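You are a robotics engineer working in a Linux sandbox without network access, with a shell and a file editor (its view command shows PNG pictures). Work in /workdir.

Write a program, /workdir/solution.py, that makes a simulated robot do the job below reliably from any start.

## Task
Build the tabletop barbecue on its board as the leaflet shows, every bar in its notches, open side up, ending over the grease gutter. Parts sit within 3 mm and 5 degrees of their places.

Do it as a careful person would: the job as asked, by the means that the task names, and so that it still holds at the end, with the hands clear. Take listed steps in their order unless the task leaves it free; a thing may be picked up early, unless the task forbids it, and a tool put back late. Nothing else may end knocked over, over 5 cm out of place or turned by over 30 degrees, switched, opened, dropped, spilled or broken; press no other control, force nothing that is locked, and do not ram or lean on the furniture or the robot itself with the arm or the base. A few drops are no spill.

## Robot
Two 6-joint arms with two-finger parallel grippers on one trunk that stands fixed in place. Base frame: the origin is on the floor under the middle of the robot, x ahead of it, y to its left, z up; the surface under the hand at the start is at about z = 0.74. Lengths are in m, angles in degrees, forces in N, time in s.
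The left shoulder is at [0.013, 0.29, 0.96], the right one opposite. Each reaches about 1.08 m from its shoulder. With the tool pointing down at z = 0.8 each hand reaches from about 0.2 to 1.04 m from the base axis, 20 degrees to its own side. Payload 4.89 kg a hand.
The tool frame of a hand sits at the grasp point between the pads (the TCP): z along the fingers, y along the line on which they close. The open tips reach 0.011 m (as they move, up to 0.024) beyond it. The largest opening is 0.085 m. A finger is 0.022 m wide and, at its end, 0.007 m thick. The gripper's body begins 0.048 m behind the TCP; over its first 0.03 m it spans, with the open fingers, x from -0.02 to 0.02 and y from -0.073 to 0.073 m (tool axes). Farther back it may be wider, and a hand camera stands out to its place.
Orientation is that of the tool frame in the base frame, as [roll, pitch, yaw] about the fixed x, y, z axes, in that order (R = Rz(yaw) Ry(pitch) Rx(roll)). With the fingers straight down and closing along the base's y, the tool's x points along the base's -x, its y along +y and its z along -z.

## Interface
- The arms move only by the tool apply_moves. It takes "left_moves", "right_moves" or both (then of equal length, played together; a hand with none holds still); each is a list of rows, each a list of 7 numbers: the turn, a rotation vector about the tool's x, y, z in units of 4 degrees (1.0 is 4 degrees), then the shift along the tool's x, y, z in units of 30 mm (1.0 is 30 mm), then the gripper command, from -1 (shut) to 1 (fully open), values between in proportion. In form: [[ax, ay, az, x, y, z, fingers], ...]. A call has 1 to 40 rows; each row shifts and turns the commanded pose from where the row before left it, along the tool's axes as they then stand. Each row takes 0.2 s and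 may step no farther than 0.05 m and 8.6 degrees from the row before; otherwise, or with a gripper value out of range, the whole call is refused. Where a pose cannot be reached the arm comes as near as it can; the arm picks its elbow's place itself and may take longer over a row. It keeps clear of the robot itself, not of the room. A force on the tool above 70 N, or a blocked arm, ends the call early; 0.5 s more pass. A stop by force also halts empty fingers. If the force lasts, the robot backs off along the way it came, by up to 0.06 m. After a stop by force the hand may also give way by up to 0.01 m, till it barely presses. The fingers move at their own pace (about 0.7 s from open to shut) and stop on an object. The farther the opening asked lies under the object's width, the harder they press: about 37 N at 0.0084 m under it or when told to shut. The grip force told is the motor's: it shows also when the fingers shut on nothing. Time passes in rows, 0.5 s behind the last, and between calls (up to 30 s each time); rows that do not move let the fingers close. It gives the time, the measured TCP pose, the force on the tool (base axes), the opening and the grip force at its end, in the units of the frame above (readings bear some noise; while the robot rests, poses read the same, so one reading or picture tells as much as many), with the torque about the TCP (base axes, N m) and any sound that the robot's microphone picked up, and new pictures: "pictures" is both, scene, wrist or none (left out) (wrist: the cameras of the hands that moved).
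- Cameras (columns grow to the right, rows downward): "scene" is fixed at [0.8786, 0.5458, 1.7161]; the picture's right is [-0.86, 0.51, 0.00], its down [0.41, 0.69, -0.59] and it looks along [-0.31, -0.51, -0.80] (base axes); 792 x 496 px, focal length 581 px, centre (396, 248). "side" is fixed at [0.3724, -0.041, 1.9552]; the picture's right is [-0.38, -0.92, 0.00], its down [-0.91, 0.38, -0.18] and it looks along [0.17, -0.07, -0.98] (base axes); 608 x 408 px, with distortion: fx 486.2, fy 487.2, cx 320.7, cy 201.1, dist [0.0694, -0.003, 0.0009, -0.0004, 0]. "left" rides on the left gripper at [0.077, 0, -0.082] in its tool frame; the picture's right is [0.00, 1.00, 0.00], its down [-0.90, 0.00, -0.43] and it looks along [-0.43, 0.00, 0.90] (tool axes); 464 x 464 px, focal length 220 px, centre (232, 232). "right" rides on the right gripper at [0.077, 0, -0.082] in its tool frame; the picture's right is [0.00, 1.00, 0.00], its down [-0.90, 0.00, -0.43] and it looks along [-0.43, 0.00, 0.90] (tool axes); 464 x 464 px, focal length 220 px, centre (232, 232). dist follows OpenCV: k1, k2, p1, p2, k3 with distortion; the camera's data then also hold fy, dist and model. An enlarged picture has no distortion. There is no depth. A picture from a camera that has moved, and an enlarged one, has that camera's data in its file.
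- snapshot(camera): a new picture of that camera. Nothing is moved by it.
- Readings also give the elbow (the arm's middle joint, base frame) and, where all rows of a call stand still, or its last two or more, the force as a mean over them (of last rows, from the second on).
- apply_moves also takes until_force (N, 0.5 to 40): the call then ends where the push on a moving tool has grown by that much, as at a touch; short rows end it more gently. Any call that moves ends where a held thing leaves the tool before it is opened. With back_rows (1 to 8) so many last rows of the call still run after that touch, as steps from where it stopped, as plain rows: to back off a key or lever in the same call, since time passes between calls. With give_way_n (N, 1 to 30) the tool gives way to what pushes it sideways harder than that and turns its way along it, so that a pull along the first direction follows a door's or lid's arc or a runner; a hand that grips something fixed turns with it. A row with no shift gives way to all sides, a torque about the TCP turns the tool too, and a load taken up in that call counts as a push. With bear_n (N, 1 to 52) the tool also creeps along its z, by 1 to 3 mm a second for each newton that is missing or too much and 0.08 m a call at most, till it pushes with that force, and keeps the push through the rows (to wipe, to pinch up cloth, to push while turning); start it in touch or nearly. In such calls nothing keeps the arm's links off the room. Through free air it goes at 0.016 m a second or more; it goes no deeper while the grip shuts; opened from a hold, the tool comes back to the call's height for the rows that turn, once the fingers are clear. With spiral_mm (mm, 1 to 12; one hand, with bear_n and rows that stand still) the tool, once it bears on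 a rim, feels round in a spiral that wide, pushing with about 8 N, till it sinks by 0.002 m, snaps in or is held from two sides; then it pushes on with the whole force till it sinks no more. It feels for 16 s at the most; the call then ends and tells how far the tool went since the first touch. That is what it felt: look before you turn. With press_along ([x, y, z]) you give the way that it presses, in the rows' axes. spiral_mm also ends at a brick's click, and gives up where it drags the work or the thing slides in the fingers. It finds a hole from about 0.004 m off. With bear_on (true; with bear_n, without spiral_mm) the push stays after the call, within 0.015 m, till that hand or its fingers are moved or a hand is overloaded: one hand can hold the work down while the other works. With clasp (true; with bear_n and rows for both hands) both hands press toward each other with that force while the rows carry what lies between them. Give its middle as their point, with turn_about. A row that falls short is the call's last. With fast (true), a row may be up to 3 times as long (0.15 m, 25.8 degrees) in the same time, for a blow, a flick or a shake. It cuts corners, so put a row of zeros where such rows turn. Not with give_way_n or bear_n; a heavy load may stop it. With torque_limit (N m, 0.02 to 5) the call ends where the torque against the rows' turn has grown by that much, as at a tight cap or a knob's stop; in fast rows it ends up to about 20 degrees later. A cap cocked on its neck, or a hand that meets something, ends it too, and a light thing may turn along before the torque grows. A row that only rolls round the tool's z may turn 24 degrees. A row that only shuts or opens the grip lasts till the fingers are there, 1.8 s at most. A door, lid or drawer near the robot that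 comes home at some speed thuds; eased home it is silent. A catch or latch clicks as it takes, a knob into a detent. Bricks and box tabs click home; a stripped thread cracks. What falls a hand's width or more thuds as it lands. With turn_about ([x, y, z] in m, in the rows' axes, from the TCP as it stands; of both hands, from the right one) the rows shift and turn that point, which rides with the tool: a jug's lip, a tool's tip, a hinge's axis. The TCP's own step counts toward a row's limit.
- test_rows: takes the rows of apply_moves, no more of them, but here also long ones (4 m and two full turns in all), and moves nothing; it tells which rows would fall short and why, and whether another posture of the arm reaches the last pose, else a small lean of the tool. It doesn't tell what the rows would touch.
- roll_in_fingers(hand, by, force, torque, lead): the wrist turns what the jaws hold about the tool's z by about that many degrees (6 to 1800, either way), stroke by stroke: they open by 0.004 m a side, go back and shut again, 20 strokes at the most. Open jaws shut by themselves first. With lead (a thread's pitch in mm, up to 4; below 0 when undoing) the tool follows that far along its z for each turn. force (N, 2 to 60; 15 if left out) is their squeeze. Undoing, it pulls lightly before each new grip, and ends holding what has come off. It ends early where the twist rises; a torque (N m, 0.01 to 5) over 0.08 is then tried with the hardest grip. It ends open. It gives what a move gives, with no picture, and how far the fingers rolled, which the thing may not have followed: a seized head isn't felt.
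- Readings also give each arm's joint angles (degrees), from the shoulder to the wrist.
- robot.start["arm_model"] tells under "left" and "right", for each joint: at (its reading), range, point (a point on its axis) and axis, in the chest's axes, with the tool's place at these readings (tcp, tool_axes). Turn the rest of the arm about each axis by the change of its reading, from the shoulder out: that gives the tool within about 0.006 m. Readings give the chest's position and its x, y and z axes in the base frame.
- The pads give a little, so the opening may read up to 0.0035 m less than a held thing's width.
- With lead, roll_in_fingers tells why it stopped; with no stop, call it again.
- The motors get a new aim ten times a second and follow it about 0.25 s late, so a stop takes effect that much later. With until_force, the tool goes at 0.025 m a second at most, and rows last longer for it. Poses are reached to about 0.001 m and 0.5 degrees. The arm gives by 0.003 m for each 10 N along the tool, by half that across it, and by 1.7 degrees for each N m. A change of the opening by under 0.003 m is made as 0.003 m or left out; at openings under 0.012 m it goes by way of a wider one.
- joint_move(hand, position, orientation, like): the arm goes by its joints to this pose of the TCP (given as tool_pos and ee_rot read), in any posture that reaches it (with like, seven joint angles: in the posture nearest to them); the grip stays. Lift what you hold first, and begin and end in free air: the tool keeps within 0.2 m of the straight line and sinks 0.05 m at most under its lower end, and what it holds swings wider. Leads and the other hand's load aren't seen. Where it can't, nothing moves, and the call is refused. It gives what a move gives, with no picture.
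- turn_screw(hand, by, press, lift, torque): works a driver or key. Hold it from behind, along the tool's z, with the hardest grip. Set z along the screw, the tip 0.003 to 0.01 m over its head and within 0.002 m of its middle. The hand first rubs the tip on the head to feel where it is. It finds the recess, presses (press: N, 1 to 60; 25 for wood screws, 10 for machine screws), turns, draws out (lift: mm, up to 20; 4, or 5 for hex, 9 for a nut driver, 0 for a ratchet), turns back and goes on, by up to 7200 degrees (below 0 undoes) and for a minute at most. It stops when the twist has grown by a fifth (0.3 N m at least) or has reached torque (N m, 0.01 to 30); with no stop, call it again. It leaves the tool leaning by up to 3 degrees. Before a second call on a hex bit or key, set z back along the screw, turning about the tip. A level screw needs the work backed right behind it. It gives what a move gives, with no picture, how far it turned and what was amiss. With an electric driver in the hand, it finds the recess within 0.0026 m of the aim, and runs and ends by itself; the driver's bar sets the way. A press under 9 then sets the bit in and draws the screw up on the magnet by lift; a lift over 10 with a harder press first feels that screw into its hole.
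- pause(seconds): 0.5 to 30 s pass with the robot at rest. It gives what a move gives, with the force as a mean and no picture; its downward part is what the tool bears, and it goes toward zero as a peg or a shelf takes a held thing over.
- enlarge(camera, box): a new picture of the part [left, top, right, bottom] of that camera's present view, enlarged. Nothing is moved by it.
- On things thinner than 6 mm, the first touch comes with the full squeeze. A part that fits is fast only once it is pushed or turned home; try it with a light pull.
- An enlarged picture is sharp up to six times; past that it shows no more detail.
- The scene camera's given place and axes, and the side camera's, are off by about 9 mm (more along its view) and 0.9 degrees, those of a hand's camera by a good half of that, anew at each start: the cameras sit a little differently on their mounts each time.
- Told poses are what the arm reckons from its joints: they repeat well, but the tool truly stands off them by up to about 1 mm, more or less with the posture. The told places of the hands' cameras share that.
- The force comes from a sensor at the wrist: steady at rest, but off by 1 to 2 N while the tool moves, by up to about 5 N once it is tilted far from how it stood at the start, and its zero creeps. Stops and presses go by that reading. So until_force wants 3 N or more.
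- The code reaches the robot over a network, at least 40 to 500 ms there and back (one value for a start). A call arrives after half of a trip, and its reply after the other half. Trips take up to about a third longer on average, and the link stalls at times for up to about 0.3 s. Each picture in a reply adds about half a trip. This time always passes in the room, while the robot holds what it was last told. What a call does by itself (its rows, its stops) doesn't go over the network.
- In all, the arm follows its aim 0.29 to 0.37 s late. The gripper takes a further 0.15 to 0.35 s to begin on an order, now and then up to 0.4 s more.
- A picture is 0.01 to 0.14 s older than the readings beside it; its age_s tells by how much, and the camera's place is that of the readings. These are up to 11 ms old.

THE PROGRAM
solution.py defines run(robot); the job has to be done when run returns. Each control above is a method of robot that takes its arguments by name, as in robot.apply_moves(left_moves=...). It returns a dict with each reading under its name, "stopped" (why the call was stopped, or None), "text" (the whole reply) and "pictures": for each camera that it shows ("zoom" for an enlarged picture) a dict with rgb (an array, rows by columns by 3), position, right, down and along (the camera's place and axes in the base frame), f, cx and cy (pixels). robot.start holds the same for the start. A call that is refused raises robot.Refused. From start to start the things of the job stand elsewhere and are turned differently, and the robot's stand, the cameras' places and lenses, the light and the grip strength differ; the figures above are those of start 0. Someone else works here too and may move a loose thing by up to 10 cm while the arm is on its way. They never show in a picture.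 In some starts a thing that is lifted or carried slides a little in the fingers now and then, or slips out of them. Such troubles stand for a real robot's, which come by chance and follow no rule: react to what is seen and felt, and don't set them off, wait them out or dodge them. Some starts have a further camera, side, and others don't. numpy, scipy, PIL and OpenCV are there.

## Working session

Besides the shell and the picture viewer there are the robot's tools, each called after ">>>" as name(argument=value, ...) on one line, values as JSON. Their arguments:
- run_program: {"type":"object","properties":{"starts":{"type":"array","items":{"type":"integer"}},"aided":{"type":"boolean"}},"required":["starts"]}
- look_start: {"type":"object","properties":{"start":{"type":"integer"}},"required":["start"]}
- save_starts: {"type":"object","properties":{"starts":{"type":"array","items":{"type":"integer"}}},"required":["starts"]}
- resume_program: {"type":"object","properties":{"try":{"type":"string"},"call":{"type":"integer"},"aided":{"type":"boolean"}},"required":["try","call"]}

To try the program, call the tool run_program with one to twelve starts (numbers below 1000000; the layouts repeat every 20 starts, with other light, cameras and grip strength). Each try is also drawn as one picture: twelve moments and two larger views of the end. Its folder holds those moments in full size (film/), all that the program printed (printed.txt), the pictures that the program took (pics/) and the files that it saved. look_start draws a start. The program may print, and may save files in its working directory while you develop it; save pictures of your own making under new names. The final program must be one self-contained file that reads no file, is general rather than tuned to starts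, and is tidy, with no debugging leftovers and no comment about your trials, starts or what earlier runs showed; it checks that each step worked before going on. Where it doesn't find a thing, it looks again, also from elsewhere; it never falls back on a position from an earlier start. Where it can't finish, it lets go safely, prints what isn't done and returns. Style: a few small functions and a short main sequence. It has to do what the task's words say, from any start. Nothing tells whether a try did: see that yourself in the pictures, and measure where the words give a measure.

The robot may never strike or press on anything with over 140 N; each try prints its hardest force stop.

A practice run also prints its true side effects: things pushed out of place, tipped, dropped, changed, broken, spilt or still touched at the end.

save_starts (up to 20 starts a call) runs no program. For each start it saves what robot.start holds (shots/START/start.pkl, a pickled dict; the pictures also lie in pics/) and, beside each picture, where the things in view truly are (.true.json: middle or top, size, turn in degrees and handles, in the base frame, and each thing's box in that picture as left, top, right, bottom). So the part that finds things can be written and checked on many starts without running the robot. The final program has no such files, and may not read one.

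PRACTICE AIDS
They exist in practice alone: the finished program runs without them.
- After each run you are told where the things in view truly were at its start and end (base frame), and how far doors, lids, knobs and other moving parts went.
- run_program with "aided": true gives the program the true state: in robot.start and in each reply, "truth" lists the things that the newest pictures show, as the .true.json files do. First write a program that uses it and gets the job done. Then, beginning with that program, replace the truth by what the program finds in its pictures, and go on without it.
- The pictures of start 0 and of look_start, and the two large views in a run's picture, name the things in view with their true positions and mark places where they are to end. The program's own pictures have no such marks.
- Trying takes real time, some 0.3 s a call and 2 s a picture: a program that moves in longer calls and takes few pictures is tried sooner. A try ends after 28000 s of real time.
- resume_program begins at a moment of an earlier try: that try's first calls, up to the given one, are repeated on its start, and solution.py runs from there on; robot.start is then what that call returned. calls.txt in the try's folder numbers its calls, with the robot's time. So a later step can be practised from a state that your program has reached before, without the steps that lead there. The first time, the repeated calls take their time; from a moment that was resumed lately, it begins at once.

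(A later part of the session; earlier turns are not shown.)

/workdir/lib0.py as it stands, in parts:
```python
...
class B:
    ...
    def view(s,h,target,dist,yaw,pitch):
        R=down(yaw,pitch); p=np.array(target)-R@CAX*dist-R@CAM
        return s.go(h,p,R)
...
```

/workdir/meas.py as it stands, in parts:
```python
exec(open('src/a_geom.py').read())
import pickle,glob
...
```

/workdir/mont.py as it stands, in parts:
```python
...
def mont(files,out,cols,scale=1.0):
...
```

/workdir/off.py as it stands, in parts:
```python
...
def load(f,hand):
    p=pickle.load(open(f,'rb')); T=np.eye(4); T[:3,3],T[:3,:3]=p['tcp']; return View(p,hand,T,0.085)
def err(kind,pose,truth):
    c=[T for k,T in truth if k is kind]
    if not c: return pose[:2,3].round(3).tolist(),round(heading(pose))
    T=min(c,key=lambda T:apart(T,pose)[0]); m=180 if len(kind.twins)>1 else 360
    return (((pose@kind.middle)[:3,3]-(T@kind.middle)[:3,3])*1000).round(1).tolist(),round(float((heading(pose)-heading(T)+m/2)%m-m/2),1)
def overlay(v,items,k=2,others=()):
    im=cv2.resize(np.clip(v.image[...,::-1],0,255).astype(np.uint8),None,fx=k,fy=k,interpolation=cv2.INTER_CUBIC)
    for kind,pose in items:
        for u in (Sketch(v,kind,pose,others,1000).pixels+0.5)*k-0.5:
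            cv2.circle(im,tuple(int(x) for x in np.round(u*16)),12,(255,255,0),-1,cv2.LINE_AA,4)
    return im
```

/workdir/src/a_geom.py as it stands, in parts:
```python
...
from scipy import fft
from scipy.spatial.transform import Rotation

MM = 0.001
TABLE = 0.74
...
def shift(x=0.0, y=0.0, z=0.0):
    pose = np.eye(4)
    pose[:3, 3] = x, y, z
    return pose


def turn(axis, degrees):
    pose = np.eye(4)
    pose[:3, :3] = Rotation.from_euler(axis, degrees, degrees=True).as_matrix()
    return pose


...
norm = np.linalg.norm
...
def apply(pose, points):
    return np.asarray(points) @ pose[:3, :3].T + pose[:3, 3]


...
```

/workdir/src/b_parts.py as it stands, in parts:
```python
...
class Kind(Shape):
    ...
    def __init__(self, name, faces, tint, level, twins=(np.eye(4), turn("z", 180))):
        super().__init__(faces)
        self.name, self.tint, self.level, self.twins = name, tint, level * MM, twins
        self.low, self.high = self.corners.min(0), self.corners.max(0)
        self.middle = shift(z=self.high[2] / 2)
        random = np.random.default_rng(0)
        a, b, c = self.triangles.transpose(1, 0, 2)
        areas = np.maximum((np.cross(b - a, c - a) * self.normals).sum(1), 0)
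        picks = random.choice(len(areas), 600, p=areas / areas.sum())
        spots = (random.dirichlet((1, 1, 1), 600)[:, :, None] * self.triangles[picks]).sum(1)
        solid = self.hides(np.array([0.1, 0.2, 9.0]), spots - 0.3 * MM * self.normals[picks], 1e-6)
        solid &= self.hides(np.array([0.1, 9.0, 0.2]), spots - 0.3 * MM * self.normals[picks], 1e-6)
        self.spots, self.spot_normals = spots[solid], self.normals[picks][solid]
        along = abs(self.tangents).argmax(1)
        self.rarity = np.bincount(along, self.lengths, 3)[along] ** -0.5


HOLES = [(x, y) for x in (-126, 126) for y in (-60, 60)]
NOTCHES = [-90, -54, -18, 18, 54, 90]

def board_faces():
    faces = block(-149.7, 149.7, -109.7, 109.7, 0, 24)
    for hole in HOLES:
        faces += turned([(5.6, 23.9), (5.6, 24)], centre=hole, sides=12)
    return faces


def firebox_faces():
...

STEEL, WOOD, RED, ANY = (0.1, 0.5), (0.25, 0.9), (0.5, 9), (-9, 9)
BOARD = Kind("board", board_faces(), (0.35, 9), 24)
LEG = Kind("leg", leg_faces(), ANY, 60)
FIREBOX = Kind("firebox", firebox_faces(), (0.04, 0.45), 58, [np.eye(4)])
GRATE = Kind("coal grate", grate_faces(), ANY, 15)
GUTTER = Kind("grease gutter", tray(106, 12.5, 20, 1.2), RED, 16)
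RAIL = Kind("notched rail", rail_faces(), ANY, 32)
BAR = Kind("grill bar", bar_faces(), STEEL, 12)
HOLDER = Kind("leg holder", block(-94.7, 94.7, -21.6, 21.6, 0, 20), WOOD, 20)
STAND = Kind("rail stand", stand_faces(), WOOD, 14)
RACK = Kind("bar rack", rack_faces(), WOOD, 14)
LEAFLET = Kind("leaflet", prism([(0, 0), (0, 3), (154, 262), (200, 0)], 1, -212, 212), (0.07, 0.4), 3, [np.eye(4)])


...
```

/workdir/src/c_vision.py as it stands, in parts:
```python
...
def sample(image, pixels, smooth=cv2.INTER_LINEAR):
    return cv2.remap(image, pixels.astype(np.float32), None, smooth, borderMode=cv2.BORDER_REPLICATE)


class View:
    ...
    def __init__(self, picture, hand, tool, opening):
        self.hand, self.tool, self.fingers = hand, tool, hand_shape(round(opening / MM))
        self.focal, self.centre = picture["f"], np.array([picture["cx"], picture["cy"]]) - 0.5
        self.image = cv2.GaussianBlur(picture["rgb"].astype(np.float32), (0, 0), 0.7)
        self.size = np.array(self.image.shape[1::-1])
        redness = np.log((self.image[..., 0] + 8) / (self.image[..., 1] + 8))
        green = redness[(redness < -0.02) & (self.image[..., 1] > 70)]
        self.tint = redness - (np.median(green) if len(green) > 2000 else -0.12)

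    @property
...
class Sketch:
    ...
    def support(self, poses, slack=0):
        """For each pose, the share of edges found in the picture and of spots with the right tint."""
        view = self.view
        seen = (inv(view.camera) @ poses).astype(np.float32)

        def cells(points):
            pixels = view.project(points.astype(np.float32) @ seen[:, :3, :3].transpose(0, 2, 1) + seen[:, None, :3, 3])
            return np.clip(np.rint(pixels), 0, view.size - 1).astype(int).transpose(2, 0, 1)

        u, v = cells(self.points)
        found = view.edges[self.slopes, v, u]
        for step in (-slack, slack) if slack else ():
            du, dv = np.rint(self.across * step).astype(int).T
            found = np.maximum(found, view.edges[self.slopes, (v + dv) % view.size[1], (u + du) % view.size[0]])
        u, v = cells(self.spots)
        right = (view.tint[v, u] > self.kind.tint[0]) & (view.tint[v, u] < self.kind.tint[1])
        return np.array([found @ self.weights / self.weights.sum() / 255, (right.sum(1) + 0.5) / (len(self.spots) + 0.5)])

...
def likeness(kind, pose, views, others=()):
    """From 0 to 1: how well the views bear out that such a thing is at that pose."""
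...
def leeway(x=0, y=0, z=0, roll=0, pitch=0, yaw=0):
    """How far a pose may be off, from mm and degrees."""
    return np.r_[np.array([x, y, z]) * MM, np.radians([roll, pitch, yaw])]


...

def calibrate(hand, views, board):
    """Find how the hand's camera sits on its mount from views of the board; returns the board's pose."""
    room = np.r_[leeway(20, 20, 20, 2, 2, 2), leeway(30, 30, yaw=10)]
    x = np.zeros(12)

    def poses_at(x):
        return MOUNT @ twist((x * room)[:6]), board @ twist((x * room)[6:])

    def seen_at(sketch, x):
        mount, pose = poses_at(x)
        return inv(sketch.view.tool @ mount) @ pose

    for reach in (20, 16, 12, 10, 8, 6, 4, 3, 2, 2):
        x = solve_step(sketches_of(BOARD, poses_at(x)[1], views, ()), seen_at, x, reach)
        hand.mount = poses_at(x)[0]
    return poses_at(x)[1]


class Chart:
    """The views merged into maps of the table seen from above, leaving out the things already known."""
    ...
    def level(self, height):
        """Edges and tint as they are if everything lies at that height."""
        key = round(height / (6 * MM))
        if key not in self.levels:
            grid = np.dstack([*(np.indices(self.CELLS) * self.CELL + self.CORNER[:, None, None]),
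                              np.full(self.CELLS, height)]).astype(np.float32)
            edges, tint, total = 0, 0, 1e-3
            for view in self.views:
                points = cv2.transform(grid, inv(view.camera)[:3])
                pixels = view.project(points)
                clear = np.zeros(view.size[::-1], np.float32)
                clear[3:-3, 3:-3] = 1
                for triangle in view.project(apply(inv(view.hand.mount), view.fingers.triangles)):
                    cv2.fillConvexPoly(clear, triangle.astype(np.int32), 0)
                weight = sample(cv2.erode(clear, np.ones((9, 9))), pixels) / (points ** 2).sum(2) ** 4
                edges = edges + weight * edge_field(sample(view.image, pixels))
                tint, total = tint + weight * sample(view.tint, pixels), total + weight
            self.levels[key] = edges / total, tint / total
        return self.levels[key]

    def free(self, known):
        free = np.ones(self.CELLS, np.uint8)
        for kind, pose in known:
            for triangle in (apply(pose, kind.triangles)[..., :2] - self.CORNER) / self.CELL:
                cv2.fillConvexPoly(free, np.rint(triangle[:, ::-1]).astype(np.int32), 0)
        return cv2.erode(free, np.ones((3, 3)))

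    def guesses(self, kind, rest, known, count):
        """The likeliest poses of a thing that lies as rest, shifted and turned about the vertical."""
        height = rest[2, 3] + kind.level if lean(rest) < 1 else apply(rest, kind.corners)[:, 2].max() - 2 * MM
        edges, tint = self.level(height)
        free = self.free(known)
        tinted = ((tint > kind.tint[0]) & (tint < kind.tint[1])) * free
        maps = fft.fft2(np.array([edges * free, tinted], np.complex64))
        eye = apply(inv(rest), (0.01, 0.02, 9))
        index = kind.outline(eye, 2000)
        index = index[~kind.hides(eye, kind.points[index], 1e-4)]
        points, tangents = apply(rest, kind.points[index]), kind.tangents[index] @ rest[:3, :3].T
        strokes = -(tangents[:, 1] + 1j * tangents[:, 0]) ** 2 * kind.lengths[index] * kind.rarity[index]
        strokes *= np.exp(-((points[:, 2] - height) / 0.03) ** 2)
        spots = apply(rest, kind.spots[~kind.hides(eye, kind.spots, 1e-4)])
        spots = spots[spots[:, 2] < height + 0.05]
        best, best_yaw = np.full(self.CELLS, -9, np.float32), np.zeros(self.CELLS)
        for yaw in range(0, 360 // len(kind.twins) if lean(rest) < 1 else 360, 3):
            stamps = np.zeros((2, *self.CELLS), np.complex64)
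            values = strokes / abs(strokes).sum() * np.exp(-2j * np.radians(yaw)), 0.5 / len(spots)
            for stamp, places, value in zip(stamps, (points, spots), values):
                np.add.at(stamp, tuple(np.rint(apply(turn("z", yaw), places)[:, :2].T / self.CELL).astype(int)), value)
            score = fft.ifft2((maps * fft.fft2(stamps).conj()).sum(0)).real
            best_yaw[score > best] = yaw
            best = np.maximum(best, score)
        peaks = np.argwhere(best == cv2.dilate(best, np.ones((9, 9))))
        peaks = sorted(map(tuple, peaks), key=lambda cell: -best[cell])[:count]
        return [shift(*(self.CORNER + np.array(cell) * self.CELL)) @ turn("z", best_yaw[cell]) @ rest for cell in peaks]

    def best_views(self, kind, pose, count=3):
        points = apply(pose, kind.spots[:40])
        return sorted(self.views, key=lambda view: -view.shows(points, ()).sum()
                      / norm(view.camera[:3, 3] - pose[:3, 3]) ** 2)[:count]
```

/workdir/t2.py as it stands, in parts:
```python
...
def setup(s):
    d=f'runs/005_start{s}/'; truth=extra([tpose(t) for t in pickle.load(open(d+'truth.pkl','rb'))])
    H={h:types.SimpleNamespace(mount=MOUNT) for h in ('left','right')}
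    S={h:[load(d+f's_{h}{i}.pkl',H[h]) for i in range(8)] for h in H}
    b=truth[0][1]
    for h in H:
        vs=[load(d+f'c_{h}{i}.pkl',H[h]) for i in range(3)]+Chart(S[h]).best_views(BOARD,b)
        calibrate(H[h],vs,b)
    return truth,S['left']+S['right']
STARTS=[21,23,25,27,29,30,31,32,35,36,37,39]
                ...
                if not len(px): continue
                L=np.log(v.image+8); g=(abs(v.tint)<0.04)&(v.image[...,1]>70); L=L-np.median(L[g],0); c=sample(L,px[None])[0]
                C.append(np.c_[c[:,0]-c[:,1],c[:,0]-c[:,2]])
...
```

View /workdir/v/t21.png

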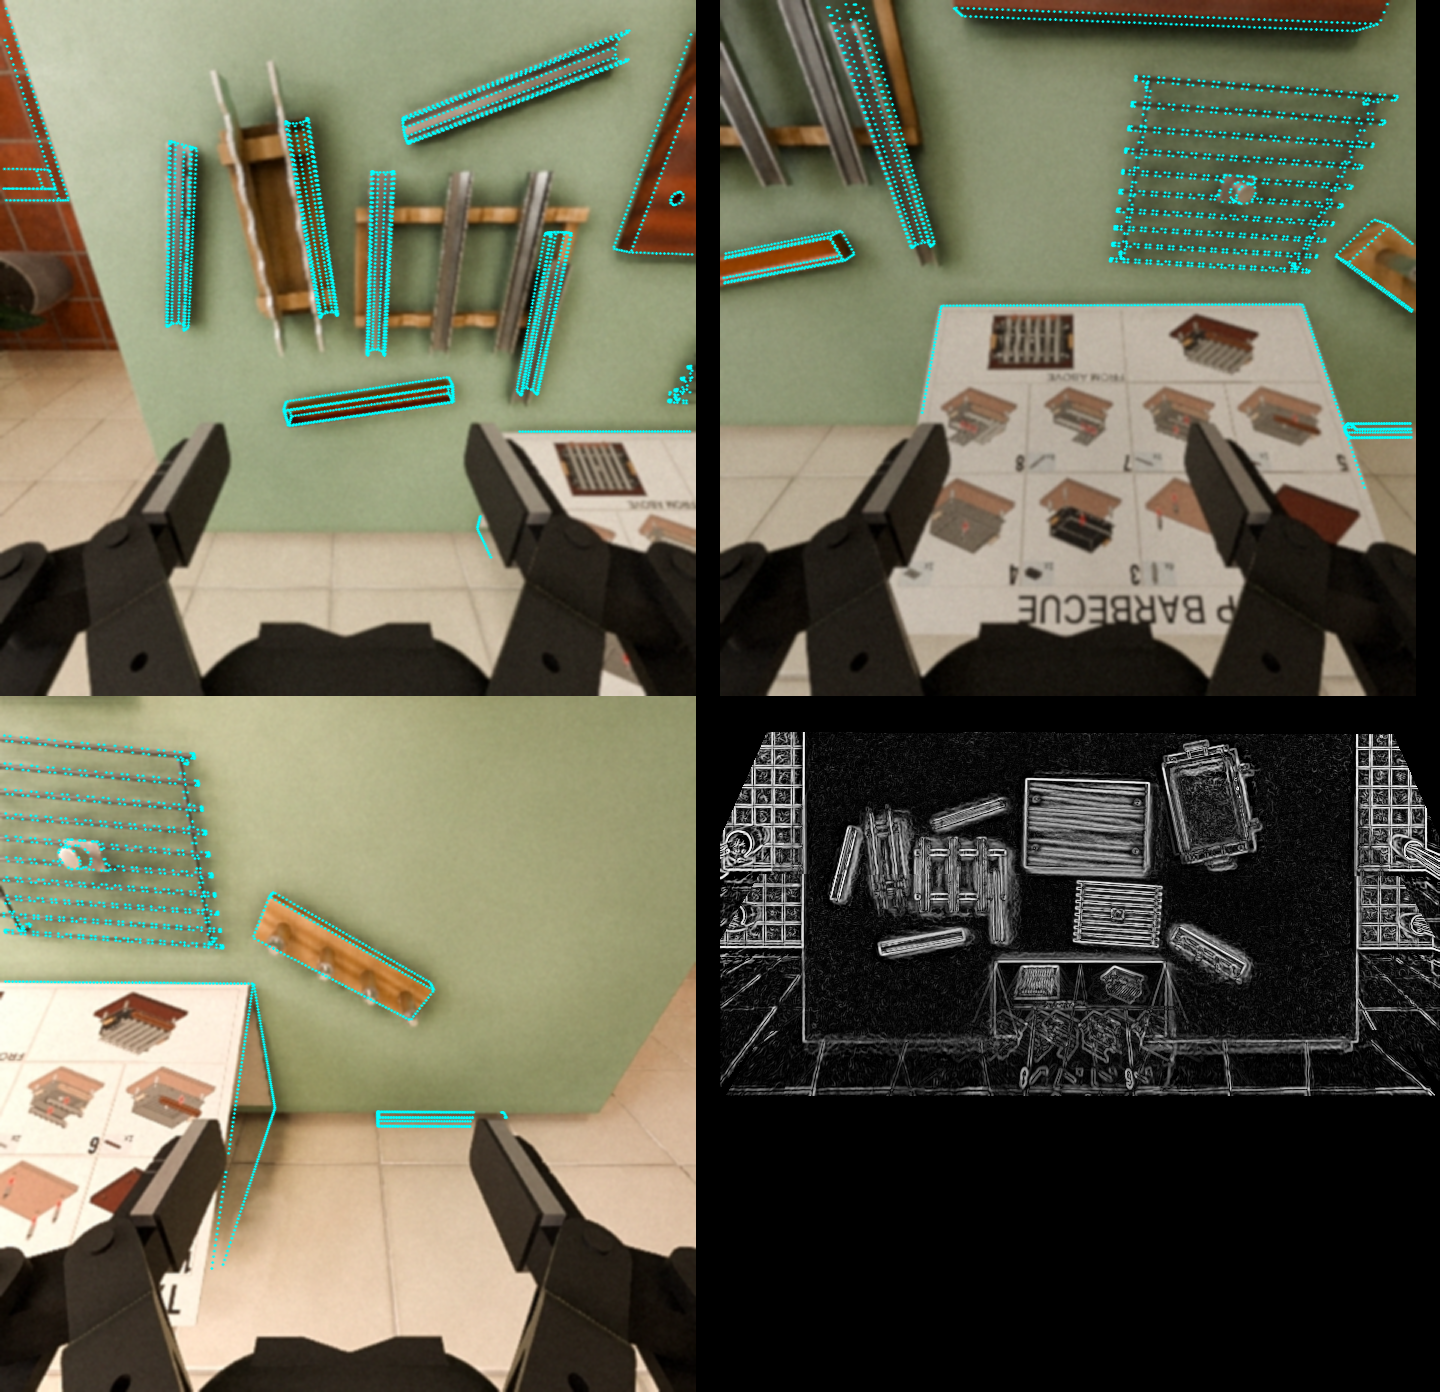

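```bash
cd /workdir && cat > t3.py <<'EOF'
from t2 import *
for s in STARTS:
    d=f'runs/005_start{s}/'
    for h in ('left','right'):
        H=types.SimpleNamespace(mount=MOUNT); row=[]
        for f in [f's_{h}{i}' for i in (0,2,4,5,7)]+[f'c_{h}{i}' for i in (1,)]:
            v=load(d+f+'.pkl',H); L=np.log(v.image+8); r=L[...,0]-L[...,1]; b=L[...,0]-L[...,2]; ok=v.image[...,1]>40
            q=np.percentile(r[ok],15); m=ok&(r<q+0.06)
            row.append('%3d/%3d/%3d'%(100*np.median(r[m]),100*np.median(b[m]),np.median(v.image[...,1][m])))
        print(s,h[0],' '.join(row))
EOF
python3 t3.py
```

```text
21 l   0/ 25/168   0/ 28/151   0/ 25/159   0/ 28/154   0/ 22/160   0/ 21/165
21 r  -4/ 14/170  -4/ 17/165  -4/ 16/175  -4/ 19/146  -4/ 19/141  -4/ 19/161
23 l  -3/ 12/180  -3/ 14/144  -3/ 11/187  -3/ 13/180  -3/  9/209  -3/ 10/181
23 r  -2/ 12/159  -2/ 13/178  -1/ 12/188  -1/ 14/159  -1/ 13/175  -1/ 15/152
25 l  -5/ 11/167  -5/ 13/167  -5/ 10/163  -5/ 14/147  -4/ 10/173  -4/ 11/175
25 r   1/ 19/182   2/ 21/176   2/ 18/191   2/ 22/161   2/ 18/179   2/ 19/181
27 l  -1/ 15/161  -2/ 18/142  -1/ 14/166  -2/ 16/153  -1/ 12/176  -1/ 15/167
27 r  -4/  5/178  -4/  7/151  -3/  6/162  -3/  7/157  -3/  8/152  -3/  9/150
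29 l  -5/ 15/139  -5/ 17/135  -5/ 14/140  -5/ 16/137  -5/ 13/158  -4/ 13/146
29 r  -6/  7/163  -7/  9/156  -6/  8/164  -7/ 10/158  -6/ 11/145  -7/ 11/131
30 l  -3/ 17/150  -4/ 19/155  -3/ 17/165  -4/ 18/148  -3/ 15/168  -4/ 18/154
30 r  -3/ 11/191  -5/ 14/156  -3/ 12/172  -5/ 15/137  -3/ 14/164  -6/ 19/138
31 l  -5/ 13/142  -5/ 14/142  -5/ 12/161  -5/ 12/154  -4/ 11/163  -4/ 11/158
31 r  -6/  6/180  -6/  8/164  -5/  8/165  -6/ 10/159  -6/ 10/163  -6/ 11/151
32 l  -7/ 12/163  -8/ 15/148  -8/ 11/158  -8/ 12/152  -8/  9/169  -8/ 10/159
32 r  -4/ 10/175  -4/ 13/183  -4/ 14/160  -4/ 18/123  -4/ 19/139  -5/ 20/132
35 l -11/  0/201 -12/  1/179 -11/  0/203 -11/  1/189 -11/ -1/193 -10/ -1/193
35 r  -7/  4/187  -7/  6/165  -6/  5/172  -8/  8/151  -7/  6/160  -8/  7/163
36 l  -5/ 14/152  -6/ 16/127  -5/ 12/134  -5/ 15/138  -5/  9/157  -4/ 11/154
36 r  -3/ 10/184  -3/ 12/166  -3/ 11/179  -3/ 13/172  -4/ 14/171  -4/ 16/156
37 l  -4/  6/172  -5/  7/146  -4/  5/186  -4/  6/154  -3/  4/171  -3/  5/173
37 r  -3/  9/191  -2/ 10/180  -2/  8/197  -2/ 10/186  -2/  9/195  -2/ 11/185
39 l  -5/ 10/180  -6/ 12/173  -5/  9/168  -5/ 11/166  -4/  7/186  -5/ 10/168
39 r  -6/  4/187  -6/  5/184  -5/  4/198  -6/  7/177  -6/  5/209  -6/  7/173
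```

```bash
cd /workdir && python3 - <<'EOF'
import re
p='src/c_vision.py'; s=open(p).read()
s=s.replace('''        redness = np.log((self.image[..., 0] + 8) / (self.image[..., 1] + 8))
        green = redness[(redness < -0.02) & (self.image[..., 1] > 70)]
        self.tint = redness - (np.median(green) if len(green) > 2000 else -0.12)
''','''        self.redness = np.log((self.image[..., 0] + 8) / (self.image[..., 1] + 8))
''')
s=s.replace('''        right = (view.tint[v, u] > self.kind.tint[0]) & (view.tint[v, u] < self.kind.tint[1])
''','''        right = self.kind.has_tint(view.redness[v, u] - view.hand.table_redness)
''')
s=s.replace('''                tint, total = tint + weight * sample(view.tint, pixels), total + weight
            self.levels[key] = edges / total, tint / total''','''                tint, total = tint + weight * (sample(view.redness, pixels) - view.hand.table_redness), total + weight
            self.levels[key] = edges / total, tint / total''')
s=s.replace("edges, tint, total = 0, 0, 1e-3","edges, tint, total = 0, -1e-3, 1e-3")
s=s.replace('''    def free(self, known):
        free = np.ones(self.CELLS, np.uint8)
''','''    def free(self, known):
        """The cells of the table top that no known thing covers."""
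        bare = cv2.erode((abs(self.level(TABLE)[1]) < 0.04).astype(np.uint8), np.ones((11, 11)))
        free = cv2.dilate(cv2.fillConvexPoly(bare, cv2.convexHull(cv2.findNonZero(bare)), 1), np.ones((7, 7)))
''')
s=s.replace('''        tinted = ((tint > kind.tint[0]) & (tint < kind.tint[1])) * free
        maps = fft.fft2(np.array([edges * free, tinted], np.complex64))''','''        maps = fft.fft2(np.array([edges * free, kind.has_tint(tint) * free], np.complex64))''')
open(p,'w').write(s)
p='src/b_parts.py'; s=open(p).read()
s=s.replace('''        self.rarity = np.bincount(along, self.lengths, 3)[along] ** -0.5
''','''        self.rarity = np.bincount(along, self.lengths, 3)[along] ** -0.5

    def has_tint(self, tint):
        return (tint > self.tint[0]) & (tint < self.tint[1])
''')
s=s.replace("STEEL, WOOD, RED, ANY = (0.1, 0.5), (0.25, 0.9), (0.5, 9), (-9, 9)","STEEL, WOOD, RED, ANY = (0.05, 0.27), (0.2, 0.7), (0.27, 9), (-9, 9)")
s=s.replace('board_faces(), (0.35, 9), 24','board_faces(), RED, 24')
open(p,'w').write(s)
p='t2.py'; s=open(p).read()
s=s.replace("    b=truth[0][1]\n","    b=truth[0][1]\n    for h in H: H[h].table_redness=bare_redness(S[h])\n")
s=s.replace("g=(abs(v.tint)<0.04)","g=(abs(v.redness-v.hand.table_redness)<0.03)")
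open(p,'w').write(s)
p='src/c_vision.py'; s=open(p).read()
s=s.replace('''def calibrate(''','''def bare_redness(views):
    """The redness of the bare table: the commonest in views of it."""
    counts, bounds = np.histogram([view.redness[:view.size[1] // 2] for view in views], 200, (-1, 1))
    return bounds[np.convolve(counts, np.hanning(7), "same").argmax()] + 0.005


def calibrate(''')
open(p,'w').write(s)
EOF
python3 t2.py
```

```text
21 firebox 17..26/8..30 | grill bar 10..20/4..25 | rail stan 25..49/39..127 | leg holde 30..44/46..102 | grease gu 65..97/124..263 | board 44..80/44..132
23 firebox 16..24/11..32 | grill bar 11..21/1..30 | rail stan 29..47/46..118 | leg holde 27..40/40..88 | grease gu 47..98/69..258 | board 54..79/63..135
25 firebox 16..29/16..52 | grill bar 8..20/0..35 | rail stan 24..45/35..130 | leg holde 25..40/31..87 | grease gu 49..88/84..266 | board 42..78/50..139
27 firebox 18..25/16..34 | grill bar 10..21/4..28 | rail stan 26..47/41..116 | leg holde 26..41/34..86 | grease gu 30..96/42..250 | board 50..78/59..128
29 firebox 18..25/11..30 | grill bar 11..21/2..25 | rail stan 31..52/50..121 | leg holde 33..46/51..97 | grease gu 66..96/120..261 | board 46..82/44..127
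30 firebox 21..27/12..37 | grill bar 11..22/3..29 | rail stan 25..52/42..134 | leg holde 33..47/55..111 | grease gu 58..115/85..219 | board 57..83/65..153
31 firebox 19..27/11..37 | grill bar 10..24/-4..31 | rail stan 30..53/45..138 | leg holde 31..47/45..103 | grease gu 52..94/84..249 | board 62..85/81..147
32 firebox 19..27/14..35 | grill bar 13..24/6..33 | rail stan 30..52/50..129 | leg holde 31..44/44..95 | grease gu 57..102/82..239 | board 43..87/42..150
35 firebox 14..21/12..37 | grill bar 8..19/0..27 | rail stan 22..47/34..123 | leg holde 24..38/31..81 | grease gu 43..92/72..256 | board 33..77/29..118
36 firebox 18..26/12..34 | grill bar 11..23/5..32 | rail stan 28..51/41..136 | leg holde 31..45/44..102 | grease gu 60..103/120..264 | board 54..83/62..142
37 firebox 18..28/14..40 | grill bar 8..22/3..33 | rail stan 23..46/35..119 | leg holde 26..43/36..97 | grease gu 58..116/134..286 | board 46..77/51..124
39 firebox 18..26/13..37 | grill bar 10..21/6..36 | rail stan 29..48/51..123 | leg holde 26..39/35..84 | grease gu 45..91/67..264 | board 38..74/39..124
```

```bash
cd /workdir && python3 - <<'EOF'
p='src/b_parts.py'; s=open(p).read()
s=s.replace('firebox_faces(), (0.04, 0.45), 58','firebox_faces(), BLACK, 58')
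s=s.replace("STEEL, WOOD, RED, ANY = (0.05, 0.27), (0.2, 0.7), (0.27, 9), (-9, 9)","STEEL, BLACK, WOOD, RED, ANY = (0.05, 0.26), (0.08, 0.35), (0.2, 0.58), (0.3, 9), (-9, 9)")
s=s.replace("(0.07, 0.4), 3, [np.eye(4)])\n","""STEEL, 3, [np.eye(4)])
FIREBOX.rarity[FIREBOX.points[:, 1] < -83 * MM] *= 3
GRATE.rarity[norm(GRATE.points[:, :2], axis=1) < 19 * MM] *= 3
""")
open(p,'w').write(s)
p='src/a_geom.py'; s=open(p).read()
s=s.replace("from scipy.spatial.transform","from scipy.spatial import cKDTree\nfrom scipy.spatial.transform")
open(p,'w').write(s)
EOF
cat > t1.py <<'EOF'
from t2 import *
def overlaps(kind,pose,known):
    tree=cKDTree(np.vstack([apply(p,k.points) for k,p in known]))
    return (tree.query(apply(pose,kind.points))[0]<3.5*MM).mean()
for s in sys.argv[1:]:
    truth,V=setup(s); t0=time.time(); print('==',s)
    ch=Chart(V); known=[truth[0]]
    for kind,zs,n,want in ((LEAFLET,[0],3,1),(FIREBOX,[0],2,1),(GRATE,[0],3,1),(HOLDER,[0],3,1),(LEG,[],0,4),(STAND,[0],4,1),(RAIL,[],0,2),(GUTTER,[0],3,1),(BAR,[0,0.012],12,6),(RACK,[0],3,1)):
        G=[g for z in zs for g in ch.guesses(kind,shift(z=TABLE+z),known,n)]; room=leeway(12,8,yaw=4)
        if kind is FIREBOX: G+=[g@turn('z',180) for g in G]
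        if kind is LEG: G=[known[-1][1]@shift(x*MM,0,0.008) for x in (-72,-24,24,72,0,48)]; room=leeway(2,2)
        if kind is RAIL: G=[known[-1][1]@shift(0,y*MM,0.012) for y in (-22,22,0)]; room=leeway(12,3,yaw=2)
        out=[]
        for i,g in enumerate(G):
            vs=ch.best_views(kind,g); p=fit(kind,g,vs,room,known,crowd=240); out.append((likeness(kind,p,vs,known),i,p))
        out.sort(key=lambda o:-o[0]); keep=[]
        for o in out:
            if kind is not BAR or overlaps(kind,o[2],known+[(kind,k[2]) for k in keep])<0.15: keep.append(o)
        def e(p):
            r=err(kind,p,truth); return '%.0f/%.0f'%(norm(r[0]),r[1]) if len(r[0])==3 else str(r)
        print(kind.name,' '.join('%.2f#%d:%s'%(q,i,e(p)) for q,i,p in keep[:want+1]),end=' | ')
        known+=[(kind,o[2]) for o in keep[:want]]
    print(round(time.time()-t0))
    mont([overlay(v,known,1.5) for v in (V[10],V[3])],f'v/t{s}.png',2)
EOF
(python3 t1.py 21 23 25 27 29 30 > /tmp/a.txt 2>&1 & python3 t1.py 31 32 35 36 37 39 > /tmp/b.txt 2>&1; wait; cat /tmp/a.txt /tmp/b.txt)
```

```text
== 21
leaflet 0.79#1:([0.87, 0.002], 0) 0.54#0:([1.071, -0.003], 180) | firebox 0.73#2:1/-0 0.64#0:1/180 | coal grate 0.66#0:0/0 0.55#1:16/0 | leg holder 0.70#0:1/-0 0.49#2:841/-54 | leg 0.52#3:1/-0 0.48#2:0/-0 0.48#1:1/-0 0.47#0:1/-0 0.20#4:23/-0 | rail stand 0.49#1:1/-0 0.48#0:1/-0 | notched rail 0.59#1:1/-0 0.56#0:0/0 0.21#2:21/0 | grease gutter 0.70#0:1/-0 0.22#1:227/80 | grill bar 0.68#1:1/-0 0.65#0:1/-0 0.63#14:1/2 0.61#16:1/0 0.60#15:1/-0 0.58#8:259/89 0.57#17:1/0 | bar rack 0.58#0:([0.645, -0.3], 0) 0.38#1:([0.644, -0.339], 0) | 12
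== 23
leaflet 0.92#0:([0.96, -0.089], 0) 0.68#1:([1.161, -0.087], -180) | firebox 0.75#0:0/0 0.68#2:0/-180 | coal grate 0.70#0:0/0 0.57#1:16/0 | leg holder 0.71#1:0/0 0.71#0:0/0 | leg 0.57#3:0/0 0.50#1:1/0 0.49#2:1/0 0.45#0:1/0 0.17#5:21/0 | rail stand 0.51#0:0/-0 0.26#2:56/61 | notched rail 0.59#1:1/-0 0.56#0:0/-0 0.27#2:22/-1 | grease gutter 0.78#0:1/0 0.22#1:151/74 | grill bar 0.75#12:1/-0 0.73#19:1/-0 0.72#16:1/-0 0.72#14:0/-1 0.71#13:1/-0 0.67#17:1/-0 0.53#8:13/-1 | bar rack 0.43#0:([0.728, -0.4], 1) 0.15#1:([0.432, -0.847], 90) | 11
== 25
leaflet 0.85#0:([0.865, 0.03], -1) 0.84#1:([0.865, 0.03], -1) | firebox 0.73#0:1/-0 0.66#2:1/180 | coal grate 0.67#0:1/0 0.57#2:17/0 | leg holder 0.70#0:0/0 0.55#1:10/0 | leg 0.50#3:0/0 0.46#1:1/0 0.43#2:1/0 0.40#0:1/0 0.18#4:23/0 | rail stand 0.53#0:1/-0 0.36#1:19/-0 | notched rail 0.58#1:0/-0 0.50#0:1/-0 0.21#2:20/-2 | grease gutter 0.74#0:0/-0 0.51#2:1060/-82 | grill bar 0.67#20:1/0 0.67#14:1/-0 0.66#15:0/0 0.65#12:1/-0 0.62#16:1/-0 0.61#13:1/-0 0.43#23:731/-86 | bar rack 0.21#2:([0.526, 0.845], 90) 0.06#0:([0.471, 0.75], 90) | 12
== 27
leaflet 0.82#1:([0.918, 0.034], 1) 0.54#0:([1.118, 0.038], -179) | firebox 0.71#0:1/-0 0.59#2:1/180 | coal grate 0.70#0:1/-0 0.57#1:16/-0 | leg holder 0.80#0:1/0 0.56#1:822/-81 | leg 0.52#0:2/0 0.48#3:1/0 0.48#1:2/0 0.48#2:0/0 0.16#5:24/0 | rail stand 0.57#0:1/-0 0.57#1:1/-0 | notched rail 0.61#1:1/-0 0.52#0:1/-0 0.20#2:22/-0 | grease gutter 0.72#0:1/-0 0.55#1:18/-0 | grill bar 0.75#14:1/0 0.73#1:0/-0 0.73#16:0/0 0.71#0:1/0 0.69#17:1/-0 0.67#15:1/0 0.59#2:14/0 | bar rack 0.60#0:([0.727, -0.257], 5) 0.29#2:([0.78, -0.304], 95) | 11
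== 29
leaflet 0.81#0:([0.865, 0.096], -2) 0.67#1:([1.065, 0.091], 178) | firebox 0.69#2:1/0 0.61#0:1/-180 | coal grate 0.62#0:0/-0 0.51#2:16/-0 | leg holder 0.78#0:1/-0 0.49#2:870/86 | leg 0.51#2:1/-0 0.49#1:1/-0 0.47#3:1/-0 0.44#0:1/-0 0.22#5:23/-0 | rail stand 0.52#0:1/0 0.44#1:19/0 | notched rail 0.57#0:1/0 0.57#1:1/0 0.21#2:22/0 | grease gutter 0.81#0:1/0 0.11#2:334/-42 | grill bar 0.77#0:1/-0 0.76#1:0/-0 0.66#15:1/0 0.66#12:12/0 0.65#13:1/0 0.64#16:1/0 0.63#2:13/0 | bar rack 0.59#0:([0.626, -0.261], 177) 0.38#1:([0.623, -0.32], 177) | 11
== 30
leaflet 0.91#1:([0.97, 0.049], 0) 0.65#0:([1.17, 0.049], -180) | firebox 0.72#0:1/-0 0.65#2:1/180 | coal grate 0.70#0:1/0 0.55#1:15/0 | leg holder 0.73#0:1/-0 0.73#1:1/-0 | leg 0.48#0:1/-0 0.46#1:1/-0 0.42#3:0/-0 0.42#2:0/-0 0.09#4:24/-0 | rail stand 0.52#0:0/-0 0.21#3:76/-89 | notched rail 0.65#1:1/0 0.56#0:1/0 0.27#2:19/-2 | grease gutter 0.73#0:1/0 0.17#2:150/80 | grill bar 0.72#19:0/0 0.70#0:0/0 0.68#18:0/0 0.68#15:1/-0 0.66#17:1/0 0.65#16:0/0 0.61#1:16/0 | bar rack 0.47#0:([0.762, -0.205], 175) 0.26#1:([0.808, -0.259], 85) | 11
== 31
leaflet 0.89#1:([0.973, -0.008], -1) 0.64#2:([1.173, -0.012], 179) | firebox 0.73#0:1/0 0.61#2:1/-180 | coal grate 0.65#0:0/-0 0.56#2:16/-0 | leg holder 0.68#0:1/-0 0.68#1:1/-0 | leg 0.43#0:1/-0 0.42#3:1/-0 0.41#1:1/-0 0.39#2:1/-0 0.16#4:23/-0 | rail stand 0.51#0:0/-0 0.39#1:19/0 | notched rail 0.63#1:1/-0 0.53#0:1/-0 0.28#2:23/1 | grease gutter 0.71#0:1/-0 0.30#2:290/27 | grill bar 0.76#15:0/0 0.75#12:1/0 0.70#17:1/0 0.69#16:1/0 0.69#0:0/0 0.67#14:1/0 0.53#4:14/0 | bar rack 0.43#0:([0.731, -0.33], 1) 0.33#1:([0.73, -0.302], 1) | 11
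== 32
leaflet 0.96#1:([0.863, 0.103], 0) 0.68#0:([1.063, 0.1], 180) | firebox 0.76#0:1/-0 0.64#2:1/180 | coal grate 0.71#0:0/0 0.59#2:16/0 | leg holder 0.79#1:0/-0 0.78#0:0/-0 | leg 0.56#2:1/-0 0.53#3:1/-0 0.50#1:1/-0 0.48#0:1/-0 0.20#5:22/-0 | rail stand 0.47#0:1/-0 0.41#1:16/-1 | notched rail 0.57#0:1/-0 0.47#1:0/-0 0.19#2:21/1 | grease gutter 0.79#0:0/0 0.27#1:167/80 | grill bar 0.78#0:1/-0 0.71#16:0/0 0.71#12:1/-0 0.66#14:1/0 0.66#13:0/0 0.65#17:1/0 0.46#23:812/89 | bar rack 0.45#0:([0.642, -0.233], 1) 0.27#1:([0.641, -0.211], 1) | 11
== 35
leaflet 0.83#1:([0.869, -0.002], 0) 0.55#0:([1.069, -0.003], 180) | firebox 0.74#0:0/-0 0.65#2:0/180 | coal grate 0.66#0:1/-0 0.56#2:16/-0 | leg holder 0.71#0:1/-0 0.57#1:8/-0 | leg 0.48#3:0/-0 0.46#1:1/-0 0.44#0:1/-0 0.44#2:1/-0 0.17#5:23/-0 | rail stand 0.52#0:1/-0 0.24#2:52/82 | notched rail 0.56#1:1/-0 0.53#0:1/-0 0.25#2:21/-0 | grease gutter 0.78#0:1/0 0.15#1:169/-86 | grill bar 0.77#1:1/-0 0.76#0:2/0 0.69#17:1/0 0.68#14:1/0 0.64#16:0/0 0.63#13:1/0 0.59#15:12/-0 | bar rack 0.57#0:([0.614, -0.277], 0) 0.31#2:([0.614, -0.253], 0) | 11
== 36
leaflet 0.85#1:([0.915, 0.14], 0) 0.71#0:([1.115, 0.143], -180) | firebox 0.75#0:1/-0 0.61#2:1/180 | coal grate 0.73#0:0/-0 0.61#2:16/-0 | leg holder 0.79#0:0/0 0.47#1:891/81 | leg 0.54#1:0/0 0.49#3:1/0 0.47#2:1/0 0.43#0:1/0 0.17#4:24/0 | rail stand 0.54#0:1/0 0.41#1:19/0 | notched rail 0.60#0:1/0 0.51#1:1/0 0.19#2:20/-2 | grease gutter 0.82#0:1/-0 0.47#1:1173/-60 | grill bar 0.76#13:1/0 0.75#16:1/0 0.74#17:0/-0 0.74#12:1/0 0.70#14:1/0 0.70#15:1/0 0.58#6:14/-3 | bar rack 0.26#0:([0.474, 0.846], 90) 0.09#1:([0.462, 0.833], 90) | 11
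== 37
leaflet 0.93#0:([0.915, 0.152], 0) 0.73#1:([1.115, 0.151], 179) | firebox 0.76#0:1/0 0.76#1:0/0 | coal grate 0.66#0:0/-0 0.59#1:16/-0 | leg holder 0.71#0:0/0 0.52#1:11/0 | leg 0.48#0:0/0 0.45#3:0/0 0.41#1:0/0 0.39#2:1/0 0.18#4:24/0 | rail stand 0.55#0:1/-0 0.21#1:297/5 | notched rail 0.56#0:1/-0 0.49#1:1/-0 0.21#2:23/1 | grease gutter 0.75#0:1/-0 0.39#1:1125/-28 | grill bar 0.76#13:0/-0 0.76#16:0/0 0.73#0:0/0 0.68#1:1/-0 0.67#3:0/0 0.66#2:0/-1 0.61#6:13/-0 | bar rack 0.62#0:([0.695, -0.15], 0) 0.22#1:([0.695, -0.089], 0) | 11
== 39
leaflet 0.89#1:([0.966, 0.002], 0) 0.64#0:([1.166, -0.002], 180) | firebox 0.70#0:1/0 0.59#2:1/-180 | coal grate 0.69#0:1/0 0.60#1:17/0 | leg holder 0.65#0:1/-0 0.53#1:786/84 | leg 0.41#1:0/-0 0.40#0:1/-0 0.39#3:1/-0 0.37#2:0/-0 0.17#5:24/-0 | rail stand 0.60#0:0/-0 0.23#1:93/-82 | notched rail 0.59#1:1/-1 0.56#0:0/-1 0.23#2:22/0 | grease gutter 0.77#0:1/-0 0.28#2:257/78 | grill bar 0.76#12:1/-0 0.76#13:0/-0 0.75#17:1/-0 0.73#14:1/-0 0.70#16:1/-0 0.66#0:1/0 0.65#3:13/-1 | bar rack 0.44#0:([0.663, -0.252], 12) 0.18#2:([0.669, -0.277], 12) | 11
```

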